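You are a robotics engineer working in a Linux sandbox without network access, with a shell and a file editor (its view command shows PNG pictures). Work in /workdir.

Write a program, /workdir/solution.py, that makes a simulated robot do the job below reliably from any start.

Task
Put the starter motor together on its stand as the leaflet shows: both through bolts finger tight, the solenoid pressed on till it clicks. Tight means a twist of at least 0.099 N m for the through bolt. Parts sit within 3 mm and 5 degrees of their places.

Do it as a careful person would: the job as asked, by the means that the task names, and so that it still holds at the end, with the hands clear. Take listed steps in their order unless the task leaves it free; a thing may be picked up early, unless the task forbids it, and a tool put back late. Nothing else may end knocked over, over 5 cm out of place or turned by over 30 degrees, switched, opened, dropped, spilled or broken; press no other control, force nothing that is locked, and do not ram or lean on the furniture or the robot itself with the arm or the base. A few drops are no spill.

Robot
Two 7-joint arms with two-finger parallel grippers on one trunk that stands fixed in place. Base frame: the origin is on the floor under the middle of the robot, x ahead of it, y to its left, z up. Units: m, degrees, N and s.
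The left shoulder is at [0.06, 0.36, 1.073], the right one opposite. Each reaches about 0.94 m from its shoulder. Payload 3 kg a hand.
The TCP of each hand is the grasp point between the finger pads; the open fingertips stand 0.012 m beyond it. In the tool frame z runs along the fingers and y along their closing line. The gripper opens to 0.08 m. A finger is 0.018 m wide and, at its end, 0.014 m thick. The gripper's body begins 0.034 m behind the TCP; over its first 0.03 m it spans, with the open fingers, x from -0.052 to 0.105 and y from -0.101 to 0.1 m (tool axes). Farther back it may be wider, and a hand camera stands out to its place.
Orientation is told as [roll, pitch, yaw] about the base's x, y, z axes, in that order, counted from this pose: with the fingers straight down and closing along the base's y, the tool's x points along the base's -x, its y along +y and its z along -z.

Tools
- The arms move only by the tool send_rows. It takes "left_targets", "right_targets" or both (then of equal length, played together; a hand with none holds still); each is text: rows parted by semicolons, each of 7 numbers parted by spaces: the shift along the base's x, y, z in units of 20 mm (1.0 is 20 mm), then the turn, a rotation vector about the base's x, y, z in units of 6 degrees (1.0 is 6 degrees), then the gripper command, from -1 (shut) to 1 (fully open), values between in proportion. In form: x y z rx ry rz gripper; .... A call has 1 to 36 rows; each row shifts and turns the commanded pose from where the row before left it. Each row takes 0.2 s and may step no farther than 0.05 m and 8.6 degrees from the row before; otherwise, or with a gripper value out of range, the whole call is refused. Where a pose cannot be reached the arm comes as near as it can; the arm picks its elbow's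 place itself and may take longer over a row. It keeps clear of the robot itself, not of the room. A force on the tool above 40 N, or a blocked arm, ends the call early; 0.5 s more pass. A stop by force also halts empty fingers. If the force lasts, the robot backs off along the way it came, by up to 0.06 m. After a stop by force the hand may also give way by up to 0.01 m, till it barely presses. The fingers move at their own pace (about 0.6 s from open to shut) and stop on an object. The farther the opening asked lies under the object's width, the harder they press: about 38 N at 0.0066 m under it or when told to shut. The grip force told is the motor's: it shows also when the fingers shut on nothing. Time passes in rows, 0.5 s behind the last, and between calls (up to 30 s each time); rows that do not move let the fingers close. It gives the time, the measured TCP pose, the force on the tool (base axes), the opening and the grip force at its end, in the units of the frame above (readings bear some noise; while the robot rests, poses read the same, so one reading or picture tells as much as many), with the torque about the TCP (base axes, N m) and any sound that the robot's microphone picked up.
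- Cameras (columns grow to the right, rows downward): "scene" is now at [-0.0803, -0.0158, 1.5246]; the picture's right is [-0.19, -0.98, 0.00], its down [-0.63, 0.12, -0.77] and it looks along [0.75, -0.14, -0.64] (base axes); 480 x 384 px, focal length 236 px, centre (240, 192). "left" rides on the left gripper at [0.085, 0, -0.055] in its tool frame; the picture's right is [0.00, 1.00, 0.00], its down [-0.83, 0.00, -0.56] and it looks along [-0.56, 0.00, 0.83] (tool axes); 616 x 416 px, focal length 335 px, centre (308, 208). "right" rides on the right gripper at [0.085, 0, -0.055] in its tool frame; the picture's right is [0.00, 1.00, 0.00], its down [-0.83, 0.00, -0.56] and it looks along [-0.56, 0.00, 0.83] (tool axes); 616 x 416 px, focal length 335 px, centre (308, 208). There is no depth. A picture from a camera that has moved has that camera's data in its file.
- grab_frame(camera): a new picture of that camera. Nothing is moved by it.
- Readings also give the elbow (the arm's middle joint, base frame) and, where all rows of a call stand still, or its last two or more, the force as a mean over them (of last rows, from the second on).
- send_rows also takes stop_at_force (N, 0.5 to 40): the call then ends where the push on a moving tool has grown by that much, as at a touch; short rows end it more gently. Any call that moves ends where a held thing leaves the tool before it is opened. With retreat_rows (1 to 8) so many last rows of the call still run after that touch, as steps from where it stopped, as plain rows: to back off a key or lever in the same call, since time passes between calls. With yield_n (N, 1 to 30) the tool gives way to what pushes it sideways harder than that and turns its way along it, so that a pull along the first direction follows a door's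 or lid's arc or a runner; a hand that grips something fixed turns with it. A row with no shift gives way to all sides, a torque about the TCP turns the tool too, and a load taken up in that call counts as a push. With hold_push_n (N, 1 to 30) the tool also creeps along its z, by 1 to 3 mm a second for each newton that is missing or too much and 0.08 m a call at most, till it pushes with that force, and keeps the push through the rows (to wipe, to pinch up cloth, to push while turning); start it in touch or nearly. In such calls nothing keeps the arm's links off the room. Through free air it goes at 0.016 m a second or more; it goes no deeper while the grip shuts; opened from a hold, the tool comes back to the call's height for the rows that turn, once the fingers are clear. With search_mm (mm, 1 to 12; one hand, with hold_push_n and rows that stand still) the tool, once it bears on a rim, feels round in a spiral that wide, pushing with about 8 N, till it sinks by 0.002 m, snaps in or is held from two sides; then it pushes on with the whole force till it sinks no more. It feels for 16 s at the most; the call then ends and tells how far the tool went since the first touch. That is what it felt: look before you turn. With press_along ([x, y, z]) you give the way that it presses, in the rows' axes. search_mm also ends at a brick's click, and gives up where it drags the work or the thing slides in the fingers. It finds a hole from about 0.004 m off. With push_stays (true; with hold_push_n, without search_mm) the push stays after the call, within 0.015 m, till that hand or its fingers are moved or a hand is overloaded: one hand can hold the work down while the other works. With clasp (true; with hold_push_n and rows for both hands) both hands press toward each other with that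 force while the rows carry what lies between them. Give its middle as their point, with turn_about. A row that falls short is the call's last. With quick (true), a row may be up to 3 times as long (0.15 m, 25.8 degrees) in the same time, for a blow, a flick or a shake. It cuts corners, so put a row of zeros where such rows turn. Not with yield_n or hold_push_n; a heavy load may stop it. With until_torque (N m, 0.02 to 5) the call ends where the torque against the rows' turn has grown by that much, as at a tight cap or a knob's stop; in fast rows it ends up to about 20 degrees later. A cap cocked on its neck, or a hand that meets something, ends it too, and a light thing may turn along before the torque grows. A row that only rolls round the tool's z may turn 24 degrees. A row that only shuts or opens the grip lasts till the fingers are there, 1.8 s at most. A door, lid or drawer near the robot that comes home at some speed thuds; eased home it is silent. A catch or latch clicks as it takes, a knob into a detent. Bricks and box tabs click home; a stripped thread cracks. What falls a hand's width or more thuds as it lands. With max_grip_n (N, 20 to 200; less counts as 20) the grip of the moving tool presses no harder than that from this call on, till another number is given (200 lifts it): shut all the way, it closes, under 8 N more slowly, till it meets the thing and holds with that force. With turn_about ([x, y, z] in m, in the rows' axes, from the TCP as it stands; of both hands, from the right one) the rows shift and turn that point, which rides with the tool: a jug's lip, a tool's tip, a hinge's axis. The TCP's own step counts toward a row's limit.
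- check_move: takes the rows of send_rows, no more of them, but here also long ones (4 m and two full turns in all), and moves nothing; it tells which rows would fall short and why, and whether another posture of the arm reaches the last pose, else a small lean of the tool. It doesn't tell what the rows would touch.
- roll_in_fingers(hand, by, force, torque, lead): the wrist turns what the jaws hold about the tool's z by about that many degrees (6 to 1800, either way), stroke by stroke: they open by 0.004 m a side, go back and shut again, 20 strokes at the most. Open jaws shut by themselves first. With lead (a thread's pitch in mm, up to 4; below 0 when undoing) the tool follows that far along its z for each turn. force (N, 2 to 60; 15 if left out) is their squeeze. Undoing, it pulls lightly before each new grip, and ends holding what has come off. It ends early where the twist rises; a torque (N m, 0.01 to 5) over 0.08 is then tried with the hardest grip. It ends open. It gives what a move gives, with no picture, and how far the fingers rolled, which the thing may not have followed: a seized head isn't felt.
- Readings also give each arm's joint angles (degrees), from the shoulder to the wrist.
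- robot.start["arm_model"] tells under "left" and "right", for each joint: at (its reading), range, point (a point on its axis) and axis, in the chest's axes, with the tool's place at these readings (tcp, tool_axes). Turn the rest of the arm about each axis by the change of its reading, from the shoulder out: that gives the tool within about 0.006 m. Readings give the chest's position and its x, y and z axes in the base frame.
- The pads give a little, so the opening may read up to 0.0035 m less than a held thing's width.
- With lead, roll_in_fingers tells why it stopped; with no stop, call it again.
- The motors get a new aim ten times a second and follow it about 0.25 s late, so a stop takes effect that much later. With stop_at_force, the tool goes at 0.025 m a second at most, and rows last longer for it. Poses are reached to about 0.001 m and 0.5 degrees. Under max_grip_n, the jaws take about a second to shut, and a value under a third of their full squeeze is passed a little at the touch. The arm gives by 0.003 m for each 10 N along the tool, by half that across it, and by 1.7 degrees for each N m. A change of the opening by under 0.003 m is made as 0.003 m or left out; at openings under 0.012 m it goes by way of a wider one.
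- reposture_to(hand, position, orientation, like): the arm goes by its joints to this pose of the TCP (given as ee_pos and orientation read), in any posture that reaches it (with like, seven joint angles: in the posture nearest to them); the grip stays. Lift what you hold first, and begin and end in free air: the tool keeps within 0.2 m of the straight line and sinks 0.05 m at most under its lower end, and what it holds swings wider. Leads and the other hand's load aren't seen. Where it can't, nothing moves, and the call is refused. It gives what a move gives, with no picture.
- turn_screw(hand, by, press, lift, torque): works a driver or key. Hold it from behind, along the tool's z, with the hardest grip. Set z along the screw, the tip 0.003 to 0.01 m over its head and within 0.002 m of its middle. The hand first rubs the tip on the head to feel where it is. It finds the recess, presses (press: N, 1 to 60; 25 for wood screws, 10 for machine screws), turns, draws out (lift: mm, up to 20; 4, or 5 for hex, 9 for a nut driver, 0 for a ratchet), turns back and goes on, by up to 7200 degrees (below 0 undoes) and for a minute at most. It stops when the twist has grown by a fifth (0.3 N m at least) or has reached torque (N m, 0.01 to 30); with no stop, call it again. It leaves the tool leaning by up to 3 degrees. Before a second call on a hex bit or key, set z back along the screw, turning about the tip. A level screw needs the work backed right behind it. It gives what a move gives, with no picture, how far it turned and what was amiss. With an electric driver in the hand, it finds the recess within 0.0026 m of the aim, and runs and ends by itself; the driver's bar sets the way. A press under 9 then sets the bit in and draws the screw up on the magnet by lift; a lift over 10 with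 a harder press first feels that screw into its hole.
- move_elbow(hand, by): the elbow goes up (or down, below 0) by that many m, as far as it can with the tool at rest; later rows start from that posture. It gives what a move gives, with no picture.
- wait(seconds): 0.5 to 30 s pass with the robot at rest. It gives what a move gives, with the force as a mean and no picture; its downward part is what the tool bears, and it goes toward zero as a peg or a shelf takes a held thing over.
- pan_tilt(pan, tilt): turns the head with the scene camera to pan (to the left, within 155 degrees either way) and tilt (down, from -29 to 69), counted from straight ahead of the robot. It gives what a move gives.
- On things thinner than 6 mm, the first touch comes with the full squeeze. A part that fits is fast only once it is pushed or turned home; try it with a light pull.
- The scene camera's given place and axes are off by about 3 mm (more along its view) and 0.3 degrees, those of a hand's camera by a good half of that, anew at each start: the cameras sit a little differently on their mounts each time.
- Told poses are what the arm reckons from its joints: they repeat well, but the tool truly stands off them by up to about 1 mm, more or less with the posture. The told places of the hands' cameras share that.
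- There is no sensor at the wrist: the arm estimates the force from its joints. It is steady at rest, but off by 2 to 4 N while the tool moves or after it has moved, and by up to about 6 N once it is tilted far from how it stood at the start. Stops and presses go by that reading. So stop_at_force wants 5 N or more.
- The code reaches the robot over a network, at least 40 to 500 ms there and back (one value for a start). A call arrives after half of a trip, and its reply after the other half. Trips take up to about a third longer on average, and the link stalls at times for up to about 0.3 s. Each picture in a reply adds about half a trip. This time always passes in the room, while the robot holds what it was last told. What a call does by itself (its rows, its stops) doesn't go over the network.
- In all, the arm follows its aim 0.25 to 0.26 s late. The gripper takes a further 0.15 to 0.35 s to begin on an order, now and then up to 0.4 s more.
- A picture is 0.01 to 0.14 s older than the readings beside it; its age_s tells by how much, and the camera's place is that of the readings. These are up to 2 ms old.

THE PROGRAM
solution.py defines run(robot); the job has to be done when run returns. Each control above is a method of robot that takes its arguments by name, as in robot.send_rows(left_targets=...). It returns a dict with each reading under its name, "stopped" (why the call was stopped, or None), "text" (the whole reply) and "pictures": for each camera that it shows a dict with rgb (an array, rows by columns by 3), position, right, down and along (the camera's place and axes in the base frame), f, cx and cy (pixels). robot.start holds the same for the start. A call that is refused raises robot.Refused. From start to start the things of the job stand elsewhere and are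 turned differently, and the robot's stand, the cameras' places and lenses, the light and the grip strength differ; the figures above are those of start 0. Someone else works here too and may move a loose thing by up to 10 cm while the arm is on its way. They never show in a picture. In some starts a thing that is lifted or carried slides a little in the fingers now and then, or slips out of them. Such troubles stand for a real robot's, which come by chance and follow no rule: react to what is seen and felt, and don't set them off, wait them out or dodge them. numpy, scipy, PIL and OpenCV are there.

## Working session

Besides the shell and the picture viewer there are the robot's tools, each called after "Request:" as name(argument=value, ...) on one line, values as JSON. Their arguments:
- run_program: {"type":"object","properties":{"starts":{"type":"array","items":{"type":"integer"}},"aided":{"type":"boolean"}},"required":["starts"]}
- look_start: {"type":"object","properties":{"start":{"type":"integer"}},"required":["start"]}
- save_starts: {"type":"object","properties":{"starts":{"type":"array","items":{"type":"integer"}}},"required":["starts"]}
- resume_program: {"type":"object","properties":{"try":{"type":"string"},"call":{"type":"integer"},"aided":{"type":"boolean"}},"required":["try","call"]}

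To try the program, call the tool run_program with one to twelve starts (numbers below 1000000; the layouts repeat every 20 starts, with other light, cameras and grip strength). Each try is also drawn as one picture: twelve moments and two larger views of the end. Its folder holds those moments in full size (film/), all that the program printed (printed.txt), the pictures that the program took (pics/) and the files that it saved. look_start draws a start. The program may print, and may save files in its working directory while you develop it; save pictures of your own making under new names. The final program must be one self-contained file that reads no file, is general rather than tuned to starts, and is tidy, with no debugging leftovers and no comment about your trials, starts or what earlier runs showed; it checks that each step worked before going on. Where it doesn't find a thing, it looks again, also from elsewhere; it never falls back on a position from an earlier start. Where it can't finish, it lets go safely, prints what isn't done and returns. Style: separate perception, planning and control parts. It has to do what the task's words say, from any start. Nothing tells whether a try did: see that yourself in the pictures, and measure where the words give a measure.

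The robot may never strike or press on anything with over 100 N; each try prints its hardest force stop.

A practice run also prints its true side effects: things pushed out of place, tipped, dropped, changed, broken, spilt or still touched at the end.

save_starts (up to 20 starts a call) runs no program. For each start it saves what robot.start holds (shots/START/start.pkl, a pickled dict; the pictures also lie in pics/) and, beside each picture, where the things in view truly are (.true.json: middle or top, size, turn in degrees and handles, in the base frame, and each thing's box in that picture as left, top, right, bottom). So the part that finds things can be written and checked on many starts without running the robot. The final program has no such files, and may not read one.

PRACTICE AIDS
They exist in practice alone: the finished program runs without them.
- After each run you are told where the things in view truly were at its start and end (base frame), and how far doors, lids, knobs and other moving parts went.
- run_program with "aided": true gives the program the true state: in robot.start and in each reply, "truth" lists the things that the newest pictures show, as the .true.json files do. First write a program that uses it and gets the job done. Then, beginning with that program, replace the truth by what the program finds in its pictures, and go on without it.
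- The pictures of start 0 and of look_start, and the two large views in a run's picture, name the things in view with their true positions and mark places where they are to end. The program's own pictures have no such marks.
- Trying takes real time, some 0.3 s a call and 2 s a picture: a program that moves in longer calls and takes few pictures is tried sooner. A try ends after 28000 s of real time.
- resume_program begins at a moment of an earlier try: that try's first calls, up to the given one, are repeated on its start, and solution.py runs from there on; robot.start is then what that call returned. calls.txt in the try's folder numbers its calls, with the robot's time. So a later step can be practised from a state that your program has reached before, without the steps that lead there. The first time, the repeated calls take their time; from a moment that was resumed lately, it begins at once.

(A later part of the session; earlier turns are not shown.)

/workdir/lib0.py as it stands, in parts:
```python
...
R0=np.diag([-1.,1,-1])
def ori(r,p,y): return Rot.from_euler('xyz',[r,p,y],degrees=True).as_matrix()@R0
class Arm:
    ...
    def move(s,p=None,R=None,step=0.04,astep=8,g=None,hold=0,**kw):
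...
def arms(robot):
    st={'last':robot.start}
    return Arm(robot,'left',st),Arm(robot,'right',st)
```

Request:
save_starts(starts=[40,41,42,43,44,45,46,47,48,49,50,51,52,53,54,55,56,57,58,59])

```text
shots/40: start.pkl, pics/000_scene.true.json, pics/000_right.true.json, pics/000_left.true.json
shots/41: start.pkl, pics/000_scene.true.json, pics/000_right.true.json, pics/000_left.true.json
shots/42: start.pkl, pics/000_scene.true.json, pics/000_right.true.json, pics/000_left.true.json
shots/43: start.pkl, pics/000_scene.true.json, pics/000_right.true.json, pics/000_left.true.json
shots/44: start.pkl, pics/000_scene.true.json, pics/000_right.true.json, pics/000_left.true.json
shots/45: start.pkl, pics/000_scene.true.json, pics/000_right.true.json, pics/000_left.true.json
shots/46: start.pkl, pics/000_scene.true.json, pics/000_right.true.json, pics/000_left.true.json
shots/47: start.pkl, pics/000_scene.true.json, pics/000_right.true.json, pics/000_left.true.json
shots/48: start.pkl, pics/000_scene.true.json, pics/000_right.true.json, pics/000_left.true.json
shots/49: start.pkl, pics/000_scene.true.json, pics/000_right.true.json, pics/000_left.true.json
shots/50: start.pkl, pics/000_scene.true.json, pics/000_right.true.json, pics/000_left.true.json
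shots/51: start.pkl, pics/000_scene.true.json, pics/000_right.true.json, pics/000_left.true.json
shots/52: start.pkl, pics/000_scene.true.json, pics/000_right.true.json, pics/000_left.true.json
shots/53: start.pkl, pics/000_scene.true.json, pics/000_right.true.json, pics/000_left.true.json
shots/54: start.pkl, pics/000_scene.true.json, pics/000_right.true.json, pics/000_left.true.json
shots/55: start.pkl, pics/000_scene.true.json, pics/000_right.true.json, pics/000_left.true.json
shots/56: start.pkl, pics/000_scene.true.json, pics/000_right.true.json, pics/000_left.true.json
shots/57: start.pkl, pics/000_scene.true.json, pics/000_right.true.json, pics/000_left.true.json
shots/58: start.pkl, pics/000_scene.true.json, pics/000_right.true.json, pics/000_left.true.json
shots/59: start.pkl, pics/000_scene.true.json, pics/000_right.true.json, pics/000_left.true.json
```

```bash
cd /workdir; python3 - <<'EOF'
import pickle,numpy as np,json
from lib0 import ori
from scipy.spatial.transform import Rotation as Rot
A=[];P=[]
for s in range(60):
    d=pickle.load(open(f'shots/{s}/start.pkl','rb'))
    for h in('left','right'):
        p=d['pictures'][h]; R=ori(*d[h+'_orientation'])
        A.append(np.array([p['right'],p['down'],p['along']])@R); P.append((p['position']-np.array(d[h+'_ee_pos']))@R)
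print(np.mean(A,0),np.std(A,0).max(),np.mean(P,0),np.std(P,0), np.degrees(np.arcsin(np.mean(A,0)[2,0])))
for s in (0,20,40,1,21,41):
    d=pickle.load(open(f'shots/{s}/start.pkl','rb'))
    print(s,d['left_ee_pos'],d['right_ee_pos'],d['pictures']['scene']['f'],[(t['name'][:5],t['centre']) for t in json.load(open(f'shots/{s}/pics/000_scene.true.json'))['things'][:2]])
EOF
```

```text
[[-1.58203208e-05  1.00000072e+00 -1.23526262e-04]
 [-8.26904696e-01 -8.00048109e-05 -5.62359822e-01]
 [-5.62359177e-01  9.40742677e-05  8.26906722e-01]] 0.0009813896707379002 [ 0.08506905 -0.00015058 -0.05480559] [0.00057206 0.00049333 0.00049081] -34.21910804315837
0 [0.5467, 0.2439, 1.0559] [0.3479, -0.6659, 1.0399] 235.5 [('pinio', [0.632, 0.039, 0.763]), ('ring ', [0.625, 0.135, 0.752])]
20 [0.5569, 0.2017, 1.0352] [0.5239, -0.2767, 1.1255] 192.3 [('pinio', [0.632, 0.039, 0.763]), ('ring ', [0.625, 0.135, 0.752])]
40 [0.5804, 0.1864, 1.052] [0.6261, -0.3009, 1.1282] 212.2 [('pinio', [0.632, 0.039, 0.763]), ('ring ', [0.625, 0.135, 0.752])]
1 [0.542, 0.1132, 1.0626] [0.492, -0.3089, 1.1109] 180.0 [('pinio', [0.601, 0.001, 0.763]), ('ring ', [0.617, 0.12, 0.752])]
21 [0.6487, 0.1554, 1.0478] [0.5357, -0.3185, 1.0379] 212.3 [('pinio', [0.601, 0.001, 0.763]), ('ring ', [0.617, 0.12, 0.752])]
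41 [0.5772, 0.1685, 1.0522] [0.5261, -0.2572, 1.0895] 196.8 [('pinio', [0.601, 0.001, 0.763]), ('ring ', [0.617, 0.12, 0.752])]
```

```bash
cd /workdir; python3 - <<'EOF'
import pickle,numpy as np,json,glob
from lib0 import ori
from scipy.spatial.transform import Rotation as Rot
c,s=np.cos(np.radians(34.22)),np.sin(np.radians(34.22))
A0=np.array([[0,1,0],[-c,0,-s],[-s,0,c]])
for n in 'ring pinion planet brush cover arm carrier sol end yoke bolts hous0 hous1 hous2 hous4 endt'.split():
    d=pickle.load(open(f'runs/004_start0/{n}.pkl','rb')); p=d['pic']; R=d['R']
    A=np.array([p['right'],p['down'],p['along']])@R
    print(n,np.round(((p['position']-d['p'])@R-[.085,0,-.055])*1e3,2),np.round(Rot.from_matrix(A.T@A0).as_rotvec(degrees=True),2),p['age_s'])
for st in range(6):
    d=pickle.load(open(f'shots/{st}/start.pkl','rb'))
    for h in('left','right'):
        p=d['pictures'][h]; R=ori(*d[h+'_orientation'])
        print(st,h,np.round(((p['position']-np.array(d[h+'_ee_pos']))@R-[.085,0,-.055])*1e3,2), np.round((np.array(d['arm_model'][h]['tcp'])+d['chest position']-d[h+'_ee_pos'])*1e3,1),d[h+'_grip_width'])
EOF
```

```text
ring [-0.28  0.69  0.99] [-0.03 -0.09  0.02] 0.032
pinion [-0.21  0.09  0.8 ] [-0.03 -0.04  0.04] 0.044
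planet [-0.14  0.61  0.95] [-0.01 -0.02  0.06] 0.032
brush [-0.44  0.37  1.61] [-0.01 -0.07  0.04] 0.028
cover [-0.58  0.61  1.15] [-0.04 -0.03  0.04] 0.047
arm [-0.08  0.26  0.54] [-0.01 -0.06  0.04] 0.021
carrier [-0.44  0.31  1.13] [-0.02 -0.08  0.04] 0.047
sol [-0.31  0.7  -0.15] [ 0.02  0.02 -0.1 ] 0.04
end [0.41 0.45 0.8 ] [-0.   -0.06 -0.01] 0.029
yoke [ 0.18 -0.16 -0.45] [-0.   -0.11  0.07] 0.044
bolts [-0.2  -0.23  0.23] [-0.   -0.02  0.02] 0.037
hous0 [-0.24 -0.56 -0.45] [-0.03  0.01  0.  ] 0.021
hous1 [-0.07 -0.01  0.27] [ 0.07 -0.12  0.01] 0.035
hous2 [-0.2  -0.15  0.2 ] [ 0.02 -0.05  0.07] 0.029
hous4 [ 0.37  0.29 -0.18] [ 0.01 -0.01 -0.01] 0.042
endt [ 0.19  0.31 -0.04] [-0.05  0.04  0.05] 0.047
0 left [-0.9   0.05  0.35] [-0.1  0.3 -0.1] 0.08
0 right [-0.1 -0.1 -0.4] [0.3 0.3 0. ] 0.08
1 left [ 0.49 -0.71  0.8 ] [0.  0.  0.1] 0.08
1 right [ 0.3  -0.2  -0.45] [-0.1  0.   0.1] 0.08
2 left [-0.5  -0.85  0.7 ] [-0.2 -0.1  0.2] 0.08
2 right [-0.2 -0.2  0. ] [0.1 0.  0. ] 0.08
3 left [ 1.1 -0.5  0.6] [-0.1  0.1  0. ] 0.08
3 right [ 0.3  -0.2  -0.15] [ 0.   0.1 -0.3] 0.08
4 left [-0.9 -0.3  0.9] [ 0.2  0.2 -0.1] 0.0799
4 right [-0.   -0.4  -0.25] [0.3 0.3 0. ] 0.0799
5 left [-0.5  -0.75  0.4 ] [0.  0.2 0.1] 0.08
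5 right [ 0.3  -0.35  0.3 ] [0.3 0.  0. ] 0.08
```

```bash
cd /workdir; cat > body.py <<'EOF'
c_,s_=np.cos(np.radians(34.22)),np.sin(np.radians(34.22))
A0=np.array([[0,1,0],[-c_,0,-s_],[-s_,0,c_]])
def lean(az,t,flip=0): return Rot.from_euler('z',az,degrees=True).as_matrix()@Rot.from_euler('y',-t,degrees=True).as_matrix()@Rot.from_euler('z',flip,degrees=True).as_matrix()@R0
def run(robot):
    L,R=arms(robot)
    for A,ps in ((L,[([0.55,0.1,1.0],0,0),([0.55,0.1,0.9],0,0),([0.55,0.1,0.9],-70,0),([0.77,0.0,0.95],-30,25),([0.6,0.3,1.05],0,0)]),(R,[([0.55,-0.3,1.0],0,0),([0.77,-0.12,0.95],0,0),([0.77,-0.12,0.95],80,20),([0.55,-0.3,0.95],0,0)])):
        for p,az,t in ps:
            A.move(p,lean(az,t)); p0=A.p
            for k in range(2):
                pic=robot.grab_frame(camera=A.n)['pictures'][A.n]
                A.st['last']=robot.wait(seconds=0.5)
                Q=np.array([pic['right'],pic['down'],pic['along']])@A.R
                print(A.n,az,t,'cam-tool',np.round(((pic['position']-A.p)@A.R-[.085,0,-.055])*1e3,2),np.round(Rot.from_matrix(Q.T@A0).as_rotvec(degrees=True),2),'crept',np.round((A.p-p0)*1e3,1))
EOF
cat lib0.py body.py > solution.py
```

```text
(no output)
```

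Request:
run_program(starts=[3])

```text
start 3: the program ran to its end; ended at 47 s after 45 calls; force stops 0; side effects: none; picture: runs/009_start3/film.png
truly, at the start (base frame, m): pinion drive middle [0.66, 0.031, 0.763], turned -83.0 degrees; ring gear middle [0.621, 0.163, 0.752], turned -79.0 degrees; planet carrier middle [0.86, 0.06, 0.79], turned -90.0 degrees; planet gear middle [0.658, -0.167, 0.746], turned -66.0 degrees; planet gear middle [0.714, -0.229, 0.746], turned -88.0 degrees; planet gear middle [0.576, -0.075, 0.746], turned -103.0 degrees; gear cover middle [0.727, 0.133, 0.749], turned -72.0 degrees; armature middle [0.86, 0.14, 0.798], turned -90.0 degrees; field yoke middle [0.732, -0.309, 0.774], turned -90.0 degrees; brush holder middle [0.76, 0.03, 0.748], turned -96.0 degrees; end cover middle [0.686, -0.412, 0.755], turned -67.0 degrees; solenoid plunger middle [0.86, -0.305, 0.77], turned -90.0 degrees; through bolt middle [0.857, -0.36, 0.812], turned -90.0 degrees; through bolt middle [0.863, -0.415, 0.812], turned -90.0 degrees; solenoid middle [0.649, -0.311, 0.777], turned -76.0 degrees; starter nose housing middle [0.77, -0.142, 0.79], turned -90.0 degrees
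truly, at the end (base frame, m): pinion drive middle [0.66, 0.031, 0.763], turned -83.0 degrees; ring gear middle [0.621, 0.163, 0.752], turned -79.0 degrees; planet carrier middle [0.86, 0.06, 0.79], turned -90.0 degrees; planet gear middle [0.658, -0.167, 0.746], turned -66.0 degrees; planet gear middle [0.714, -0.229, 0.746], turned -88.0 degrees; planet gear middle [0.576, -0.075, 0.746], turned -103.0 degrees; gear cover middle [0.727, 0.133, 0.749], turned -72.0 degrees; armature middle [0.86, 0.14, 0.798], turned -90.0 degrees; field yoke middle [0.732, -0.309, 0.774], turned -90.0 degrees; brush holder middle [0.76, 0.03, 0.748], turned -96.0 degrees; end cover middle [0.686, -0.412, 0.755], turned -67.0 degrees; solenoid plunger middle [0.86, -0.305, 0.77], turned -90.0 degrees; through bolt middle [0.857, -0.36, 0.812], turned -90.0 degrees; through bolt middle [0.863, -0.415, 0.812], turned -90.0 degrees; solenoid middle [0.649, -0.311, 0.777], turned -76.0 degrees; starter nose housing middle [0.77, -0.142, 0.79], turned -90.0 degrees
left 0 0 cam-tool [ 1.2  -0.55  1.2 ] [-0.11 -0.03 -0.08] crept [0.2 0.1 0.4]
left 0 0 cam-tool [ 1.   -0.25  0.9 ] [-0.08 -0.   -0.09] crept [0.2 0.1 0.3]
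left 0 0 cam-tool [ 1.  -0.6  0.9] [-0.09  0.   -0.01] crept [0.1 0.  0.1]
left 0 0 cam-tool [ 1.  -0.5  0.7] [-0.08 -0.01 -0.  ] crept [0.1 0.  0. ]
left -70 0 cam-tool [ 0.13 -0.95  0.75] [-0.02  0.11  0.06] crept [0.1 0.  0. ]
left -70 0 cam-tool [ 0.2  -1.13  0.65] [-0.03  0.1  -0.03] crept [0.1 0.  0. ]
left -30 25 cam-tool [ 0.75 -1.04  0.12] [-0.09  0.09 -0.07] crept [-0.1  0.  -0.6]
left -30 25 cam-tool [ 0.92 -0.95  0.37] [-0.11  0.03 -0.03] crept [-0.1  0.  -0.5]
left 0 0 cam-tool [ 1.8  -0.55  0.8 ] [-0.05 -0.06 -0.02] crept [ 1.2 -0.3  0.1]
left 0 0 cam-tool [ 1.3  -0.35  0.9 ] [-0.07 -0.05 -0.  ] crept [ 1.2 -0.3  0.1]
right 0 0 cam-tool [ 0.5   0.3  -0.35] [-0.04 -0.03 -0.05] crept [ 0.   0.  -0.1]
right 0 0 cam-tool [ 0.2   0.1  -0.35] [-0.06  0.   -0.04] crept [ 0.   0.  -0.1]
right 0 0 cam-tool [ 1.    0.5  -0.15] [ 0.01  0.07 -0.06] crept [ 0.5 -0.2 -0.3]
right 0 0 cam-tool [ 0.5   0.3  -0.45] [-0.04 -0.01 -0.03] crept [ 0.5 -0.2 -0.3]
right 80 20 cam-tool [-0.01  0.38 -0.11] [ 0.  -0.1 -0.1] crept [ 0.1 -0.1 -0.1]
right 80 20 cam-tool [-0.26  0.42 -0.23] [ 0.02 -0.1  -0.03] crept [ 0.1 -0.1 -0.2]
right 0 0 cam-tool [ 0.69  0.09 -0.2 ] [-0.08 -0.07  0.01] crept [0.3 0.8 0. ]
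right 0 0 cam-tool [ 0.4   0.09 -0.25] [-0.08  0.04 -0.08] crept [0.3 0.8 0. ]
```

```bash
cd /workdir; mkdir -p src
cat > src/a_geometry.py <<'EOF'
"""Assembles the starter motor on its stand, in the order of the leaflet.

The file has five parts: geometry, part models, perception, planning and
control, followed by the job that ties them together. Lengths are in metres
and angles in degrees, except that the part drawings are in millimetres.
"""
from dataclasses import dataclass

import cv2
import numpy as np
from scipy.spatial.transform import Rotation

# =============================================================================
# Geometry
# =============================================================================

MM = 0.001
UP = np.array([0.0, 0.0, 1.0])
TOOL_DOWN = np.diag([-1.0, 1.0, -1.0])


def rotation(vector):
    """Rotation matrix of a rotation vector given in degrees."""
    return Rotation.from_rotvec(np.asarray(vector, float), degrees=True).as_matrix()


def rotation_vector(matrix):
    return Rotation.from_matrix(matrix).as_rotvec(degrees=True)


def about_z(angle):
    return rotation(UP * angle)


def unit(vector):
    return vector / np.maximum(np.linalg.norm(vector, axis=-1, keepdims=True), 1e-12)


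def wrap(angle, period=360.0):
    return (angle + period / 2) % period - period / 2


def bearing(vector):
    return float(np.degrees(np.arctan2(vector[1], vector[0])))


def flat_distance(a, b):
    return float(np.hypot(a[0] - b[0], a[1] - b[1]))


def tool_attitude(heading, lean):
    """Tool axes with the camera looking toward `heading` and the fingers leaning that way."""
    return about_z(heading) @ rotation([0.0, -lean, 0.0]) @ TOOL_DOWN


class Pose:
    """A rigid placement: origin `p` and axes `R`."""

    def __init__(self, p=(0.0, 0.0, 0.0), R=None):
        self.p = np.array(p, float)
        self.R = np.eye(3) if R is None else np.array(R, float)

    def __matmul__(self, other):
        return Pose(self.apply(other.p), self.R @ other.R)

    def inverse(self):
        return Pose(-self.p @ self.R, self.R.T)

    def apply(self, points):
        return np.asarray(points) @ self.R.T + self.p

    def local(self, points):
        return (np.asarray(points) - self.p) @ self.R

    def shifted(self, offset):
        return Pose(self.p + offset, self.R)

    def raised(self, height):
        return self.shifted(UP * height)

    @property
    def yaw(self):
        return bearing([self.R[0, 0] + self.R[1, 1], self.R[1, 0] - self.R[0, 1]])

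    @property
    def tilt(self):
        return float(np.degrees(np.arccos(np.clip(self.R[2, 2], -1.0, 1.0))))


def upright(p, yaw=0.0):
    return Pose(p, about_z(yaw))
EOF
cat > fingcal.py <<'EOF'
exec(open('src/a_geometry.py').read())
import pickle
CAM=Pose([0.085,0,-0.055],np.array([[0,1,0],[-.8269,0,-.56236],[-.56236,0,.8269]]).T)
def proj(P,m):
    q=CAM.local(P-m[:3]*1e-3)@rotation([0,0,m[3]])
    return q[...,:2]/q[...,2:]*335.4+[307.5,207.5]
def back(uv,axis,val):
    d=CAM.R@np.array([(uv[0]-307.5)/335.4,(uv[1]-207.5)/335.4,1]); t=(val-CAM.p[axis])/d[axis]; return (CAM.p+t*d)
# pixels of the right-hand finger in a sample picture (x3 crop)
px=lambda a,b:(90+a/3-.33,290+b/3-.33)
segs=[[back(px(1075,47),0,.009),back(px(1170,47),0,.009)],[back(px(1185,65),0,.009),back(px(1243,180),0,.009)],[back(px(1103,303),0,-.009),back(px(1170,303),0,-.009)],[back(px(1232,215),2,-.005),back(px(1190,290),2,-.005)]]
segs=np.array(segs); segs[...,1]-=.04
def points(segs,w):
    t=np.linspace(0,1,14)[:,None]
    P=segs[:,0,None]*(1-t)+segs[:,1,None]*t+[0,w/2,0]; T=np.broadcast_to(unit(segs[:,1]-segs[:,0])[:,None],P.shape)
    return np.stack([P,P*[1,-1,1]]),np.stack([T,T*[1,-1,1]])
def measure(g,P,T,m,span):
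    u=proj(P,m); t=unit(proj(P+T*1e-4,m)-u); n=np.stack([-t[...,1],t[...,0]],-1); n[1]*=-1
    d=np.arange(-span-.5,span+.51,.25); S=(u[...,None,:]+n[...,None,:]*d[:,None]).reshape(-1,len(d),2).astype('f4')
    I=cv2.remap(g,S[...,0],S[...,1],cv2.INTER_CUBIC,borderMode=cv2.BORDER_REPLICATE).reshape(*u.shape[:-1],len(d))
    G=(I[...,4:]-I[...,:-4])*np.array([-1,-1,1,-1])[None,:,None,None]
    return u,n,d[2:-2],G
def fit(g,w,segs):
    P,T=points(segs,w); m=np.zeros(4)
    for span in (14,6,2.5,2):
        u,n,d,G=measure(g,P,T,m,span); G=G.mean(2); k=G[...,1:-1].argmax(-1)+1
        a,b,c=[np.take_along_axis(G,(k+i)[...,None],-1)[...,0] for i in(-1,0,1)]
        off=d[k]+.25*np.clip(.5*(a-c)/np.minimum(a-2*b+c,-1e-6),-1,1)
        J=np.stack([((proj(P,m+e*.01)-u)*n).sum(-1).mean(2)/.01 for e in np.eye(4)],-1).reshape(-1,4)
        W=np.clip(b.ravel()/15,0.02,1)**2
        for _ in range(5):
            dm=np.linalg.solve(J.T@(J*W[:,None])+np.diag([.01,.01,.01,.1]),J.T@(W*off.ravel())); r=off.ravel()-J@dm
            W=np.clip(b.ravel()/15,0.02,1)**2/(1+(r/(span/4))**2)
        m=m+dm
    u,n,d,G=measure(g,P,T,m,2.5); G=np.stack([G[:,:,:5].mean(2),G[:,:,-5:].mean(2)],2); k=G[...,1:-1].argmax(-1)+1
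    a,b,c=[np.take_along_axis(G,(k+i)[...,None],-1)[...,0] for i in(-1,0,1)]
    return m,d[k]+.25*np.clip(.5*(a-c)/np.minimum(a-2*b+c,-1e-6),-1,1),b,r
data=[]
for s in range(60):
    d=pickle.load(open(f'shots/{s}/start.pkl','rb'))
    for h in('left','right'): data.append((cv2.GaussianBlur(d['pictures'][h]['rgb'].astype('f4').mean(-1),(0,0),.6),d[h+'_grip_width']))
for it in range(6):
    res=[fit(g,w,segs) for g,w in data]; M=np.array([r[0] for r in res]); O=np.array([r[1] for r in res]); B=np.array([r[2] for r in res])
    good=(B>8).all((1,2,3))
    print(it,good.sum(),'mean',M.mean(0).round(2),'sd',M.std(0).round(2),'res',np.std([r[3] for r,g in zip(res,good) if g]).round(2))
    o=np.median(O[good],0); P,T=points(segs,.08); u,n,_,_=measure(data[0][0],P,T,np.zeros(4),2)
    if it==5: print(o.round(2), np.abs(M).max(0)); break
    mm=M.mean(0)*[1,0,1,0]; o=o.mean(0)
    for i in range(4):
        ax=0 if i<3 else 2; val=[.009,.009,-.009,-.005][i]
        for j,k in ((0,0),(1,-1)):
            oo=o[i].mean()+(o[i,j]-o[i].mean())*1.44
            segs[i,j]=back(proj(P[0,i,k],mm)+n[0,i,k]*oo,ax,val)-[0,.04,0]
print((segs*1e3).round(2).tolist()); print(np.corrcoef((M[:,:3]@CAM.R).T).round(2),(M[:,:3]@CAM.R).std(0))
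EOF
python3 fingcal.py
```

```text
0 83 mean [-0.17  0.17 -1.32  0.02] sd [1.44 1.11 1.87 0.51] res 0.59
1 85 mean [-0.02  0.14 -0.05 -0.01] sd [1.45 1.03 1.98 0.14] res 0.16
2 85 mean [-0.01  0.14  0.   -0.01] sd [1.45 1.03 1.97 0.14] res 0.16
3 85 mean [-0.01  0.14  0.   -0.01] sd [1.45 1.03 1.97 0.14] res 0.16
4 85 mean [-0.01  0.14  0.   -0.01] sd [1.45 1.03 1.98 0.14] res 0.16
5 85 mean [-0.01  0.14  0.   -0.01] sd [1.45 1.03 1.97 0.14] res 0.16
[[[-0.05  0.02]
  [ 0.03  0.02]
  [ 0.04  0.04]
  [ 0.01  0.  ]]

 [[ 0.06 -0.  ]
  [ 0.01  0.01]
  [-0.01 -0.02]
  [ 0.   -0.  ]]] [4.61433915 3.00613111 5.30297255 0.41399197]
[[[9.0, -0.32, 9.09], [9.0, 8.7, 9.29]], [[9.0, 9.12, 7.14], [9.0, 9.18, -4.37]], [[-9.0, 1.51, -5.33], [-9.0, 7.62, -5.5]], [[4.89, 8.87, -5.0], [-7.15, 8.88, -5.0]]]
[[ 1.    0.09 -0.13]
 [ 0.09  1.   -0.07]
 [-0.13 -0.07  1.  ]] [1.02788862 0.96183321 2.25219148]
```

```bash
cd /workdir; cat > src/c_perception.py <<'EOF'


# =============================================================================
# Perception
# =============================================================================

CAMERA = Pose([0.085, 0.0, -0.055],
              np.array([[0.0, 1.0, 0.0], [-0.8269, 0.0, -0.56236], [-0.56236, 0.0, 0.8269]]).T)

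# Straight edges of one finger pad in the tool frame (y counted from the jaw's
# face), each with the sign of the brightness step across it.
PAD_EDGES = MM * np.array([[[9.0, -0.32, 9.09], [9.0, 8.70, 9.29]],
                           [[9.0, 9.12, 7.14], [9.0, 9.18, -4.37]],
                           [[-9.0, 1.51, -5.33], [-9.0, 7.62, -5.50]],
                           [[4.89, 8.87, -5.0], [-7.15, 8.88, -5.0]]])
PAD_EDGE_SIGNS = np.array([-1.0, -1.0, 1.0, -1.0])

# Boxes (low and high corner) that cover one finger, in the same frame.
FINGER_BOXES = MM * np.array([[[-10.0, -0.5, -6.5], [10.0, 15.5, 13.0]],
                              [[-11.0, 7.0, -15.0], [11.0, 23.0, -4.0]],
                              [[-12.0, 12.0, -36.0], [12.0, 29.0, -13.0]]])


def sample(image, pixels, method=cv2.INTER_LINEAR):
    """Values of an image at an array of (column, row) positions."""
    grid = pixels.reshape(-1, pixels.shape[-2], 2).astype(np.float32)
    values = cv2.remap(image, grid, None, method, borderMode=cv2.BORDER_REPLICATE)
    return values.reshape(pixels.shape[:-1] + image.shape[2:])


def peak(profiles, offsets, weights=1.0):
    """Sub-sample position and height of the highest point of each profile."""
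    index = (profiles * weights)[..., 1:-1].argmax(-1)[..., None] + 1
    before, top, after = (np.take_along_axis(profiles, index + i, -1)[..., 0] for i in (-1, 0, 1))
    shift = 0.5 * (before - after) / np.minimum(before - 2 * top + after, -1e-6)
    return offsets[index[..., 0]] + np.clip(shift, -1, 1) * (offsets[1] - offsets[0]), top


class View:
    """A picture with the pose of its camera and, for a hand camera, of the hand."""

    def __init__(self, picture, camera, tool=None, opening=None):
        self.rgb = np.asarray(picture["rgb"], np.float32)
        self.focal = picture["f"]
        self.centre = np.array([picture["cx"], picture["cy"]]) - 0.5
        self.size = np.array(self.rgb.shape[1::-1])
        self.camera, self.tool, self.opening = camera, tool, opening
        self.tone = cv2.GaussianBlur(np.sqrt(self.rgb + 20.0), (0, 0), 0.6)
        self.slope = [cv2.Sobel(self.tone, cv2.CV_32F, dx, 1 - dx, ksize=3) / 8 for dx in (1, 0)]

    def project(self, points):
        local = self.camera.local(points)
        return local[..., :2] / np.maximum(local[..., 2:], 1e-3) * self.focal + self.centre

    def rays(self, pixels):
        plane = (np.asarray(pixels, float) - self.centre) / self.focal
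        return unit(np.concatenate([plane, np.ones_like(plane[..., :1])], -1) @ self.camera.R.T)

    def at_height(self, pixels, z):
        rays = self.rays(pixels)
        return self.camera.p + rays * (z - self.camera.p[2]) / np.minimum(rays[..., 2:], -1e-3)

    def normals(self, points, tangents):
        """Picture positions of edge points and the unit normals of the edges there."""
        pixels = self.project(points)
        along = unit(self.project(points + 1e-4 * tangents) - pixels)
        return pixels, np.stack([-along[..., 1], along[..., 0]], -1)

    def shows(self, points, margin=3.0):
        """Which points lie inside the picture and are not behind a finger."""
        pixels = self.project(points)
        seen = ((pixels > margin) & (pixels < self.size - 1 - margin)).all(-1)
        if self.tool is None:
            return seen
        for side in (1.0, -1.0):
            mirror, jaw = np.array([1.0, side, 1.0]), np.array([0.0, self.opening / 2, 0.0])
            eye = self.tool.local(self.camera.p) * mirror - jaw
            sight = self.tool.local(points) * mirror - jaw - eye
            sight = np.where(np.abs(sight) < 1e-9, 1e-9, sight)
            for low, high in FINGER_BOXES:
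                a, b = (low - eye) / sight, (high - eye) / sight
                enter, leave = np.minimum(a, b).max(-1), np.maximum(a, b).min(-1)
                seen &= (enter > leave) | (enter > 1.0)
        return seen


def calibrate_mount(picture, opening):
    """Where a hand camera really sits on its hand, from the open pads in its picture.

    Returns the shift (m, tool frame), the roll (degrees) and the remaining misfit (px).
    """
    grey = cv2.GaussianBlur(np.asarray(picture["rgb"], np.float32).mean(-1), (0, 0), 0.6)
    share = np.linspace(0, 1, 14)[:, None]
    points = PAD_EDGES[:, None, 0] * (1 - share) + PAD_EDGES[:, None, 1] * share + [0, opening / 2, 0]
    tangents = np.broadcast_to((PAD_EDGES[:, 1] - PAD_EDGES[:, 0])[:, None], points.shape)
    points, tangents = (np.stack([a, a * [1, -1, 1]]) for a in (points, unit(tangents)))
    signs = np.outer([1.0, -1.0], PAD_EDGE_SIGNS)[..., None]
    view = View(picture, CAMERA)

    def outline(mount):
        view.camera = mounted_camera(mount[:3] * MM, mount[3])
        return view.normals(points, tangents)

    mount = np.zeros(4)
    for span in (14.0, 6.0, 2.5, 2.0):
        pixels, normals = outline(mount)
        offsets = np.arange(-span - 0.5, span + 0.51, 0.25)
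        across = sample(grey, pixels[..., None, :] + normals[..., None, :] * offsets[:, None],
                        cv2.INTER_CUBIC).mean(2)
        gaps, contrast = peak((across[..., 4:] - across[..., :-4]) * signs, offsets[2:-2])
        jacobian = np.stack([((outline(mount + 0.01 * step)[0] - pixels) * normals).sum(-1).mean(2).ravel() / 0.01
                             for step in np.eye(4)], -1)
        trust = np.clip(contrast.ravel() / 15, 0.02, 1.0) ** 2
        weights = trust
        for _ in range(5):
            change = np.linalg.solve(jacobian.T @ (jacobian * weights[:, None]) + np.diag([0.01, 0.01, 0.01, 0.1]),
                                     jacobian.T @ (weights * gaps.ravel()))
            misfit = gaps.ravel() - jacobian @ change
            weights = trust / (1 + (4 * misfit / span) ** 2)
        mount += change
    return mount[:3] * MM, mount[3], float(np.sqrt(np.mean(misfit ** 2)))


def mounted_camera(shift, roll):
    return Pose(CAMERA.p + shift, CAMERA.R @ about_z(roll))


@dataclass
class Fit:
    """A measured pose, with the share of the shape's edges that were found where it puts them."""
    pose: Pose
    support: float
    points: int
    spread: np.ndarray


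def visible_edges(shape, pose, view, others=(), spacing=2.5):
    """Edge points and tangents (base frame) of a placed shape that the view can see."""
    eye = pose.local(view.camera.p)
    points, tangents = shape.edges(eye, spacing * np.linalg.norm(eye - shape.middle) / view.focal)
    points, tangents = pose.apply(points), tangents @ pose.R.T
    keep = view.shows(points)
    for blocker, place in ((shape, pose), *others):
        keep[keep] = ~blocker.hides(place.local(points[keep]), place.local(view.camera.p))
    return points[keep], tangents[keep]


def edge_strength(view, pixels, normals):
    """How clearly an edge with the given normal runs through each pixel, from 0 to 1."""
    dx, dy = (sample(slope, pixels) for slope in view.slope)
    nx, ny = normals[..., :1], normals[..., 1:]
    across = ((dx * nx + dy * ny) ** 2).sum(-1)
    along = ((dy * nx - dx * ny) ** 2).sum(-1)
    return np.sqrt(across / (across + 12 * along + 0.15))


def slide_shape(shape, pose, views, shifts, others=()):
    """Mean edge strength of the shape after each of the given shifts."""
    total, count = np.zeros(len(shifts)), 0
    for view in views:
        points, tangents = visible_edges(shape, pose, view, others, spacing=4.0)
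        if len(points):
            normals = view.normals(points, tangents)[1]
            total += edge_strength(view, view.project(points + shifts[:, None]), normals).sum(1)
            count += len(points)
    return total / max(count, 1)


def grid(*axes):
    """All sums of multiples of the axes; each is given as (direction, reach, step)."""
    shifts = np.zeros((1, 3))
    for direction, reach, step in axes:
        count = int(np.ceil(reach / step))
        line = np.arange(-count, count + 1)[:, None] * step * np.asarray(direction)
        shifts = (shifts[:, None] + line).reshape(-1, 3)
    return shifts


def refine(shape, pose, views, slack, others=(), axes=np.eye(3), prior=None, pivot=None,
           spans=(3.0, 2.0, 1.5, 1.5)):
    """Fits a shape's edges to the pictures.

    `slack` tells how far the pose may plausibly lie from `prior`: three shifts
    (mm) and three turns (degrees, about `pivot`), along the columns of `axes`.
    """
    prior = prior or pose
    pivot = shape.middle if pivot is None else pivot
    stiffness = np.diag(1 / np.maximum(slack, 1e-3) ** 2)
    for span in spans:
        centre = pose.apply(pivot)
        rows, gaps, strengths = [], [], []
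        for view in views:
            points, tangents = visible_edges(shape, pose, view, others)
            if not len(points):
                continue
            pixels, normals = view.normals(points, tangents)
            offsets = np.arange(-span - 1.0, span + 1.01, 0.5)
            line = pixels[:, None] + normals[:, None] * offsets[:, None]
            tone = sum(sample(view.tone, line + side * normals[:, None, ::-1] * [-1, 1], cv2.INTER_CUBIC)
                       for side in (-1.0, 0.0, 1.0)) / 3
            step = np.linalg.norm(tone[:, 2:] - tone[:, :-2], axis=-1)
            crest = np.pad((step[:, 1:-1] >= step[:, :-2]) & (step[:, 1:-1] >= step[:, 2:]), ((0, 0), (1, 1)))
            gap, height = peak(step, offsets[1:-1], crest * np.exp(-(offsets[1:-1] / span) ** 2))
            motions = [MM * axis + 0 * points for axis in axes.T]
            motions += [np.radians(1.0) * np.cross(axis, points - centre) for axis in axes.T]
            rows.append(np.stack([((view.project(points + 0.01 * motion) - pixels) * normals).sum(-1) / 0.01
                                  for motion in motions], -1))
            gaps.append(gap)
            strengths.append(crest.any(1) * height ** 2 / (height ** 2 + 0.15))
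        if not rows:
            return Fit(pose, 0.0, 0, np.asarray(slack, float))
        jacobian, gap, strength = (np.concatenate(a) for a in (rows, gaps, strengths))
        strayed = np.concatenate([(centre - prior.apply(pivot)) / MM @ axes,
                                  rotation_vector(pose.R @ prior.R.T) @ axes])
        misfit = gap
        for scale in np.linspace(span / 2, span / 3.5, 4):
            weights = strength / (1 + (misfit / scale) ** 2) ** 2
            information = jacobian.T @ (jacobian * weights[:, None]) + stiffness
            change = np.linalg.solve(information, jacobian.T @ (weights * gap) - stiffness @ strayed)
            misfit = gap - jacobian @ change
        turn = rotation(axes @ change[3:])
        pose = Pose(centre + MM * axes @ change[:3] + turn @ (pose.p - centre), turn @ pose.R)
    support = float(np.mean(strength * (np.abs(misfit) < 0.8)))
    return Fit(pose, support, len(gap), np.sqrt(np.diag(np.linalg.inv(information))))
EOF
cat > src/b_shapes.py <<'EOF'


# =============================================================================
# Part models
# =============================================================================

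class Shape:
    """A solid made of turned bodies with parallel axes.

    Each body is (x, y, profile) in mm. A profile lists (radius, height) from
    the bottom, up the outside and down the bore; a corner with a third entry
    is one that does not show as a clean edge.
    """

    def __init__(self, *bodies):
        faces, rims = [], []
        for x, y, profile in bodies:
            for a, b in zip(profile, profile[1:] + profile[:1]):
                if a[0] > 0 or b[0] > 0:
                    faces.append((x, y, a[0], a[1], b[0], b[1] + (0.02 if a[1] == b[1] else 0.0)))
                if a[0] > 0 and len(a) == 2:
                    rims.append((x, y, a[0], a[1]))
        self.bodies = bodies
        self.faces, self.rims = MM * np.array(faces), MM * np.array(rims)
        self.height = float(self.faces[:, 3].max())
        self.radius = float((np.hypot(self.faces[:, 0], self.faces[:, 1]) + self.faces[:, 2]).max())
        self.middle = UP * (self.height + self.faces[:, 3].min()) / 2

    def edges(self, eye, spacing):
        """Points and tangents along all rims and along the outlines seen from `eye`."""
        points, tangents = [], []
        for x, y, radius, z in self.rims:
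            angles = np.linspace(0, 2 * np.pi, max(6, int(2 * np.pi * radius / spacing)), endpoint=False)
            cos, sin, zero = np.cos(angles), np.sin(angles), 0 * angles
            points.append(np.stack([x + radius * cos, y + radius * sin, z + zero], -1))
            tangents.append(np.stack([-sin, cos, zero], -1))
        for x, y, r0, z0, r1, z1 in self.faces[self.faces[:, 5] - self.faces[:, 3] > 2.9 * MM]:
            ratio = (r0 + (r1 - r0) * (eye[2] - z0) / (z1 - z0)) / max(np.hypot(eye[0] - x, eye[1] - y), MM)
            if abs(ratio) < 1:
                foreshortening = np.linalg.norm(unit(eye - [x, y, z0])[:2])
                count = max(1, int((z1 - z0) * foreshortening / spacing))
                share = (np.arange(count)[:, None] + 0.5) / count
                for side in (-1, 1):
                    angle = np.arctan2(eye[1] - y, eye[0] - x) + side * np.arccos(ratio)
                    outward = np.array([np.cos(angle), np.sin(angle), 0.0])
                    low, high = [x, y, z0] + r0 * outward, [x, y, z1] + r1 * outward
                    points.append(low + share * (high - low))
                    tangents.append(np.tile(unit(high - low), (count, 1)))
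        return np.concatenate(points), np.concatenate(tangents)

    def hits(self, starts, directions):
        """Distance along each ray to each face; infinite where the ray misses it."""
        x, y, r0, z0, r1, z1 = self.faces.T
        slope = (r1 - r0) / (z1 - z0)
        px, py, pz = starts[:, :1] - x, starts[:, 1:2] - y, starts[:, 2:] - z0
        dx, dy, dz = directions[:, :1], directions[:, 1:2], directions[:, 2:]
        radius = r0 + slope * pz
        a = dx * dx + dy * dy - (slope * dz) ** 2
        b = px * dx + py * dy - radius * slope * dz
        square = b * b - a * (px * px + py * py - radius * radius)
        root = np.sqrt(np.maximum(square, 0.0))
        nearest = np.full(square.shape, np.inf)
        for sign in (-1, 1):
            t = (sign * root - b) / np.where(np.abs(a) < 1e-12, 1e-12, a)
            share = (pz + t * dz) / (z1 - z0)
            valid = (square > 0) & (t > 0.5 * MM) & (share >= 0) & (share <= 1)
            nearest = np.where(valid, np.minimum(t, nearest), nearest)
        return nearest

    def hides(self, points, eye):
        """Which points the solid hides from `eye`."""
        return np.isfinite(self.hits(points, unit(eye - points))).any(-1)


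SOFT = "no clean edge"
PIN_CIRCLE = 13.5
BOLT_CIRCLE = 41.5
SOLENOID_OFFSET = 58.0


def around(radius, count, profile, first=0.0):
    angles = np.radians(first + 360.0 * np.arange(count) / count)
    return [(radius * np.cos(a), radius * np.sin(a), profile) for a in angles]
EOF
cat > src/e_control.py <<'EOF'


# =============================================================================
# Control
# =============================================================================

FULL_OPENING = 0.08
MAX_ROWS = 36


class Link:
    """The robot and its newest readings."""

    def __init__(self, robot):
        self.robot = robot
        self.readings = robot.start

    def call(self, control, **arguments):
        self.readings = getattr(self.robot, control)(**arguments)
        return self.readings


class Hand:
    """One arm with its gripper and its camera."""

    def __init__(self, link, side):
        self.link, self.side = link, side
        model = link.readings["arm_model"][side]
        self.shoulder = np.add(model["point"][0], link.readings["chest position"])
        self.aim = self.pose
        self.jaws = self.opening
        self.mount = (np.zeros(3), 0.0)
        self.camera_offsets = []
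        self.told_tool(link.readings["pictures"][side])

    def reading(self, name):
        return self.link.readings[f"{self.side}_{name}"]

    @property
    def pose(self):
        turn = Rotation.from_euler("xyz", self.reading("orientation"), degrees=True).as_matrix()
        return Pose(self.reading("ee_pos"), turn @ TOOL_DOWN)

    @property
    def opening(self):
        return self.reading("grip_width")

    @property
    def force(self):
        return np.array(self.reading("wrist_force"))

    def told_tool(self, picture):
        """The tool's pose at the time of a picture; the arm may have crept since its last reading."""
        axes = Rotation.from_matrix(np.array([picture[k] for k in ("right", "down", "along")]).T).as_matrix()
        tool = Pose(picture["position"], axes) @ CAMERA.inverse()
        self.camera_offsets.append(tool.p - self.pose.p)
        return tool.shifted(-np.median(self.camera_offsets[-15:], axis=0))

    def picture(self):
        return self.link.robot.grab_frame(camera=self.side)["pictures"][self.side]

    def look(self, picture=None):
        picture = picture or self.picture()
        tool = self.told_tool(picture)
        return View(picture, tool @ mounted_camera(*self.mount), tool, self.opening)

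    def rows_to(self, start, goal, step, turn_step):
        shift, turn = goal.p - start.p, rotation_vector(goal.R @ start.R.T)
        count = int(np.ceil(max(np.linalg.norm(shift) / step, np.linalg.norm(turn) / turn_step, 1)))
        return [np.concatenate([shift / 0.02, turn / 6.0]) / count] * count

    def text(self, rows):
        grip = np.clip(2 * self.jaws / FULL_OPENING - 1, -1, 1)
        return "; ".join(" ".join(f"{value:.4f}" for value in (*row, grip)) for row in rows)

    def send(self, rows, **options):
        """Plays the rows; returns why they were stopped, or None."""
        for first in range(0, len(rows), MAX_ROWS):
            batch = rows[first:first + MAX_ROWS]
            start = self.aim
            stopped = self.link.call("send_rows", **{f"{self.side}_targets": self.text(batch)}, **options)["stopped"]
            for row in batch:
                self.aim = Pose(self.aim.p + 0.02 * row[:3], rotation(6.0 * row[3:]) @ self.aim.R)
            if stopped and "on the row's line" in stopped:
                line = unit(self.aim.p - start.p)
                self.aim = Pose(start.p + line * ((self.pose.p - start.p) @ line), self.aim.R)
            elif stopped:
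                self.aim = self.pose
            if stopped:
                return stopped
        return None

    def move(self, *goals, step=0.04, turn_step=8.0, settle=0, **options):
        """Moves the tool through the poses on straight lines; returns why it was stopped, or None."""
        rows = []
        for start, goal in zip((self.aim,) + goals, goals):
            rows += self.rows_to(start, goal, step, turn_step)
        return self.send(rows + [np.zeros(6)] * settle, **options)

    def set_jaws(self, opening, rows=2):
        self.jaws = opening
        return self.send([np.zeros(6)] * rows)
EOF
cat > body.py <<'EOF'
import pickle
def lookpose(target,dist,heading,lean):
    R=tool_attitude(heading,lean); return Pose(np.array(target)-R@(CAMERA.R[:,2]*dist+CAMERA.p),R)
def save(h,name,log):
    pic=h.picture(); v=h.look(pic)
    log.append(dict(name=name,side=h.side,pic=pic,tool=(v.tool.p,v.tool.R),opening=h.opening,err=np.linalg.norm(h.pose.p-h.aim.p)))
    if log[-1]['err']>.002: print('short',name,log[-1]['err'])
def run(robot):
    link=Link(robot); L,R=Hand(link,'left'),Hand(link,'right'); log=[]
    T={}
    def note(r):
        for t in r.get('truth',[]): T[(t['name'],tuple(t['centre']))]=t
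    note(robot.start)
    for h,y in ((L,0.12),(R,-0.32)):
        h.move(Pose([0.56,y,1.02],TOOL_DOWN),settle=2); save(h,'over',log); note(robot.wait(seconds=.5))
    def tour(h,name,t,dist,views):
        az=bearing(np.array(t)-h.shoulder)
        for da,lean in views:
            P=lookpose(t,dist,az+da,lean); z=max(P.p[2]+.03,0.95)
            h.move(Pose([*h.aim.p[:2],z],h.aim.R),Pose([*P.p[:2],z],P.R),P,settle=2); save(h,name,log)
    get=lambda n:[t for (k,c),t in T.items() if k==n]
    R.move(Pose([0.5,-0.45,1.05],TOOL_DOWN))
    for n,d,vs in (('ring gear',.15,[(0,-15),(60,10),(-50,15)]),('pinion drive',.16,[(0,-15),(60,15),(-50,25)]),('gear cover',.15,[(0,-15),(50,15),(-30,25)]),('brush holder',.15,[(0,-10),(40,15),(-20,25)])):
        t=get(n)[0]; tour(L,n,[*t['centre'][:2],t['foot_top_z'][1]-.005],d,vs)
    tour(L,'armature',[.86,.14,.83],.16,[(0,5),(30,20),(-20,35)]); tour(L,'planet carrier',[.86,.06,.82],.15,[(0,12),(25,25),(-10,35)])
    tour(L,'housing',[.77,-.13,.83],.17,[(0,15),(20,30),(-25,25)])
    L.move(L.aim.raised(.06),Pose([0.5,0.35,1.05],TOOL_DOWN))
    tour(R,'housing',[.77,-.135,.83],.16,[(0,-10),(-50,10),(50,0),(80,20)])
    t=get('planet gear')[0]; tour(R,'planet gear',t['centre'],.16,[(0,-15),(50,10)])
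    for n,d,vs in (('field yoke',.16,[(0,-15),(60,20),(-50,15)]),('end cover',.17,[(0,-15),(60,10),(-50,15)]),('solenoid',.16,[(0,-20),(70,20),(-50,25)])):
        t=get(n)[0]; tour(R,n,[*t['centre'][:2],t['foot_top_z'][1]-.01],d,vs)
    tour(R,'solenoid plunger',[.86,-.305,.79],.17,[(-20,5),(-50,15)]); tour(R,'through bolt',[.855,-.36,.87],.15,[(0,10),(-35,25),(35,20)])
    pickle.dump((log,list(T.values())),open('log.pkl','wb'))
EOF
cat src/a_*.py src/b_*.py src/c_*.py src/e_*.py body.py > solution.py
```

```text
(no output)
```

Request:
run_program(starts=[1,8], aided=true)

```text
start 1: the program ran to its end; ended at 142 s after 90 calls; force stops 0; side effects: none; picture: runs/010_start1/film.png
truly, at the start (base frame, m): pinion drive middle [0.601, 0.001, 0.763], turned -85.0 degrees; ring gear middle [0.617, 0.12, 0.752], turned -104.0 degrees; planet carrier middle [0.86, 0.06, 0.79], turned -90.0 degrees; planet gear middle [0.684, -0.182, 0.746], turned -69.0 degrees; planet gear middle [0.713, 0.003, 0.746], turned -109.0 degrees; planet gear middle [0.625, -0.086, 0.746], turned -107.0 degrees; gear cover middle [0.74, 0.162, 0.749], turned -97.0 degrees; armature middle [0.86, 0.14, 0.798], turned -90.0 degrees; field yoke middle [0.707, -0.296, 0.774], turned -115.0 degrees; brush holder middle [0.778, 0.04, 0.748], turned -95.0 degrees; end cover middle [0.715, -0.404, 0.755], turned -107.0 degrees; solenoid plunger middle [0.86, -0.305, 0.77], turned -90.0 degrees; through bolt middle [0.857, -0.36, 0.812], turned -90.0 degrees; through bolt middle [0.863, -0.415, 0.812], turned -90.0 degrees; solenoid middle [0.579, -0.297, 0.777], turned -77.0 degrees; starter nose housing middle [0.77, -0.142, 0.79], turned -90.0 degrees
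truly, at the end (base frame, m): pinion drive middle [0.601, 0.001, 0.763], turned -85.0 degrees; ring gear middle [0.617, 0.12, 0.752], turned -104.0 degrees; planet carrier middle [0.86, 0.06, 0.79], turned -90.0 degrees; planet gear middle [0.684, -0.182, 0.746], turned -69.0 degrees; planet gear middle [0.713, 0.003, 0.746], turned -109.0 degrees; planet gear middle [0.625, -0.086, 0.746], turned -107.0 degrees; gear cover middle [0.74, 0.162, 0.749], turned -97.0 degrees; armature middle [0.86, 0.14, 0.798], turned -90.0 degrees; field yoke middle [0.707, -0.296, 0.774], turned -115.0 degrees; brush holder middle [0.778, 0.04, 0.748], turned -95.0 degrees; end cover middle [0.715, -0.404, 0.755], turned -107.0 degrees; solenoid plunger middle [0.86, -0.305, 0.77], turned -90.0 degrees; through bolt middle [0.857, -0.36, 0.812], turned -90.0 degrees; through bolt middle [0.863, -0.415, 0.812], turned -90.0 degrees; solenoid middle [0.579, -0.297, 0.777], turned -77.0 degrees; starter nose housing middle [0.77, -0.142, 0.79], turned -90.0 degrees
short brush holder 0.13288285912408854
short brush holder 0.1548242738329313
short brush holder 0.16839156946784797
short armature 0.14280652375402744
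short armature 0.13865779272264234
short armature 0.17276491063516186
short planet carrier 0.15768936735694558
short planet carrier 0.16524002918479386
short planet carrier 0.1745490357187327
short housing 0.21975410448723637
short housing 0.2404829855633262
short housing 0.22099916916238735
short field yoke 0.002028572031848349
short end cover 0.002054514341691665
short end cover 0.0028102892518337636
short end cover 0.0031607033895739716
short solenoid 0.0035937673474908207
short solenoid 0.0036766129497468316
short solenoid 0.0043775754166443135
short solenoid plunger 0.004552362671134356
short solenoid plunger 0.00440457249953482
short through bolt 0.004067058851104795
short through bolt 0.004386465467821337
short through bolt 0.003940761813839153

start 8: the program ran to its end; ended at 138 s after 90 calls; force stops 0; side effects: none; picture: runs/010_start8/film.png
truly, at the start (base frame, m): pinion drive middle [0.668, -0.032, 0.763], turned -99.0 degrees; ring gear middle [0.634, 0.151, 0.752], turned -62.0 degrees; planet carrier middle [0.86, 0.06, 0.79], turned -90.0 degrees; planet gear middle [0.576, -0.129, 0.746], turned -79.0 degrees; planet gear middle [0.609, -0.076, 0.746], turned -116.0 degrees; planet gear middle [0.617, -0.144, 0.746], turned -78.0 degrees; gear cover middle [0.725, 0.194, 0.749], turned -87.0 degrees; armature middle [0.86, 0.14, 0.798], turned -90.0 degrees; field yoke middle [0.703, -0.275, 0.774], turned -92.0 degrees; brush holder middle [0.772, 0.075, 0.748], turned -61.0 degrees; end cover middle [0.739, -0.445, 0.755], turned -85.0 degrees; solenoid plunger middle [0.86, -0.305, 0.77], turned -90.0 degrees; through bolt middle [0.857, -0.36, 0.812], turned -90.0 degrees; through bolt middle [0.863, -0.415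, 0.812], turned -90.0 degrees; solenoid middle [0.6, -0.255, 0.777], turned -84.0 degrees; starter nose housing middle [0.77, -0.142, 0.79], turned -90.0 degrees
truly, at the end (base frame, m): pinion drive middle [0.668, -0.032, 0.763], turned -99.0 degrees; ring gear middle [0.634, 0.151, 0.752], turned -62.0 degrees; planet carrier middle [0.86, 0.06, 0.79], turned -90.0 degrees; planet gear middle [0.576, -0.129, 0.746], turned -79.0 degrees; planet gear middle [0.609, -0.076, 0.746], turned -116.0 degrees; planet gear middle [0.617, -0.144, 0.746], turned -78.0 degrees; gear cover middle [0.725, 0.194, 0.749], turned -87.0 degrees; armature middle [0.86, 0.14, 0.798], turned -90.0 degrees; field yoke middle [0.703, -0.275, 0.774], turned -92.0 degrees; brush holder middle [0.772, 0.075, 0.748], turned -61.0 degrees; end cover middle [0.739, -0.445, 0.755], turned -85.0 degrees; solenoid plunger middle [0.86, -0.305, 0.77], turned -90.0 degrees; through bolt middle [0.857, -0.36, 0.812], turned -90.0 degrees; through bolt middle [0.863, -0.415, 0.812], turned -90.0 degrees; solenoid middle [0.6, -0.255, 0.777], turned -84.0 degrees; starter nose housing middle [0.77, -0.142, 0.79], turned -90.0 degrees
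short brush holder 0.13167380607766452
short brush holder 0.14402202348879956
short brush holder 0.1601947562257666
short armature 0.12423781208129045
short armature 0.12024905879926756
short armature 0.15183709756279148
short planet carrier 0.15049651405776182
short planet carrier 0.15780227768860666
short planet carrier 0.1634798905013523
short housing 0.23237870606025024
short housing 0.25107298861464555
short housing 0.2297645482834827
```

```bash
cd /workdir; python3 - <<'EOF'
s=open('body.py').read()
s=s.replace("def run(robot):","""_call=Link.call
def call(self,control,**a):
    r=_call(self,control,**a)
    ex=[l for l in r['text'].split('\\n') if l.split(':')[0] not in self.robot.start and 'joints allow' not in l and 'mean force' not in l]
    if ex: print('   TEXT',ex, r['stopped'])
    return r
Link.call=call
def run(robot):""")
s=s.replace("    if log[-1]['err']>.002: print('short',name,log[-1]['err'])","    print(name,((h.pose.p-h.aim.p)*1e3).round(1),rotation_vector(h.pose.R@h.aim.R.T).round(1),h.reading('joint angles'))\n    if log[-1]['err']>.02: h.aim=h.pose")
s=s.replace("('brush holder',.15,[(0,-10),(40,15),(-20,25)])","('brush holder',.15,[(0,0),(40,15),(-20,25)])")
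open('body.py','w').write(s)
EOF
cat src/a_*.py src/b_*.py src/c_*.py src/e_*.py body.py > solution.py
```

```text
(no output)
```

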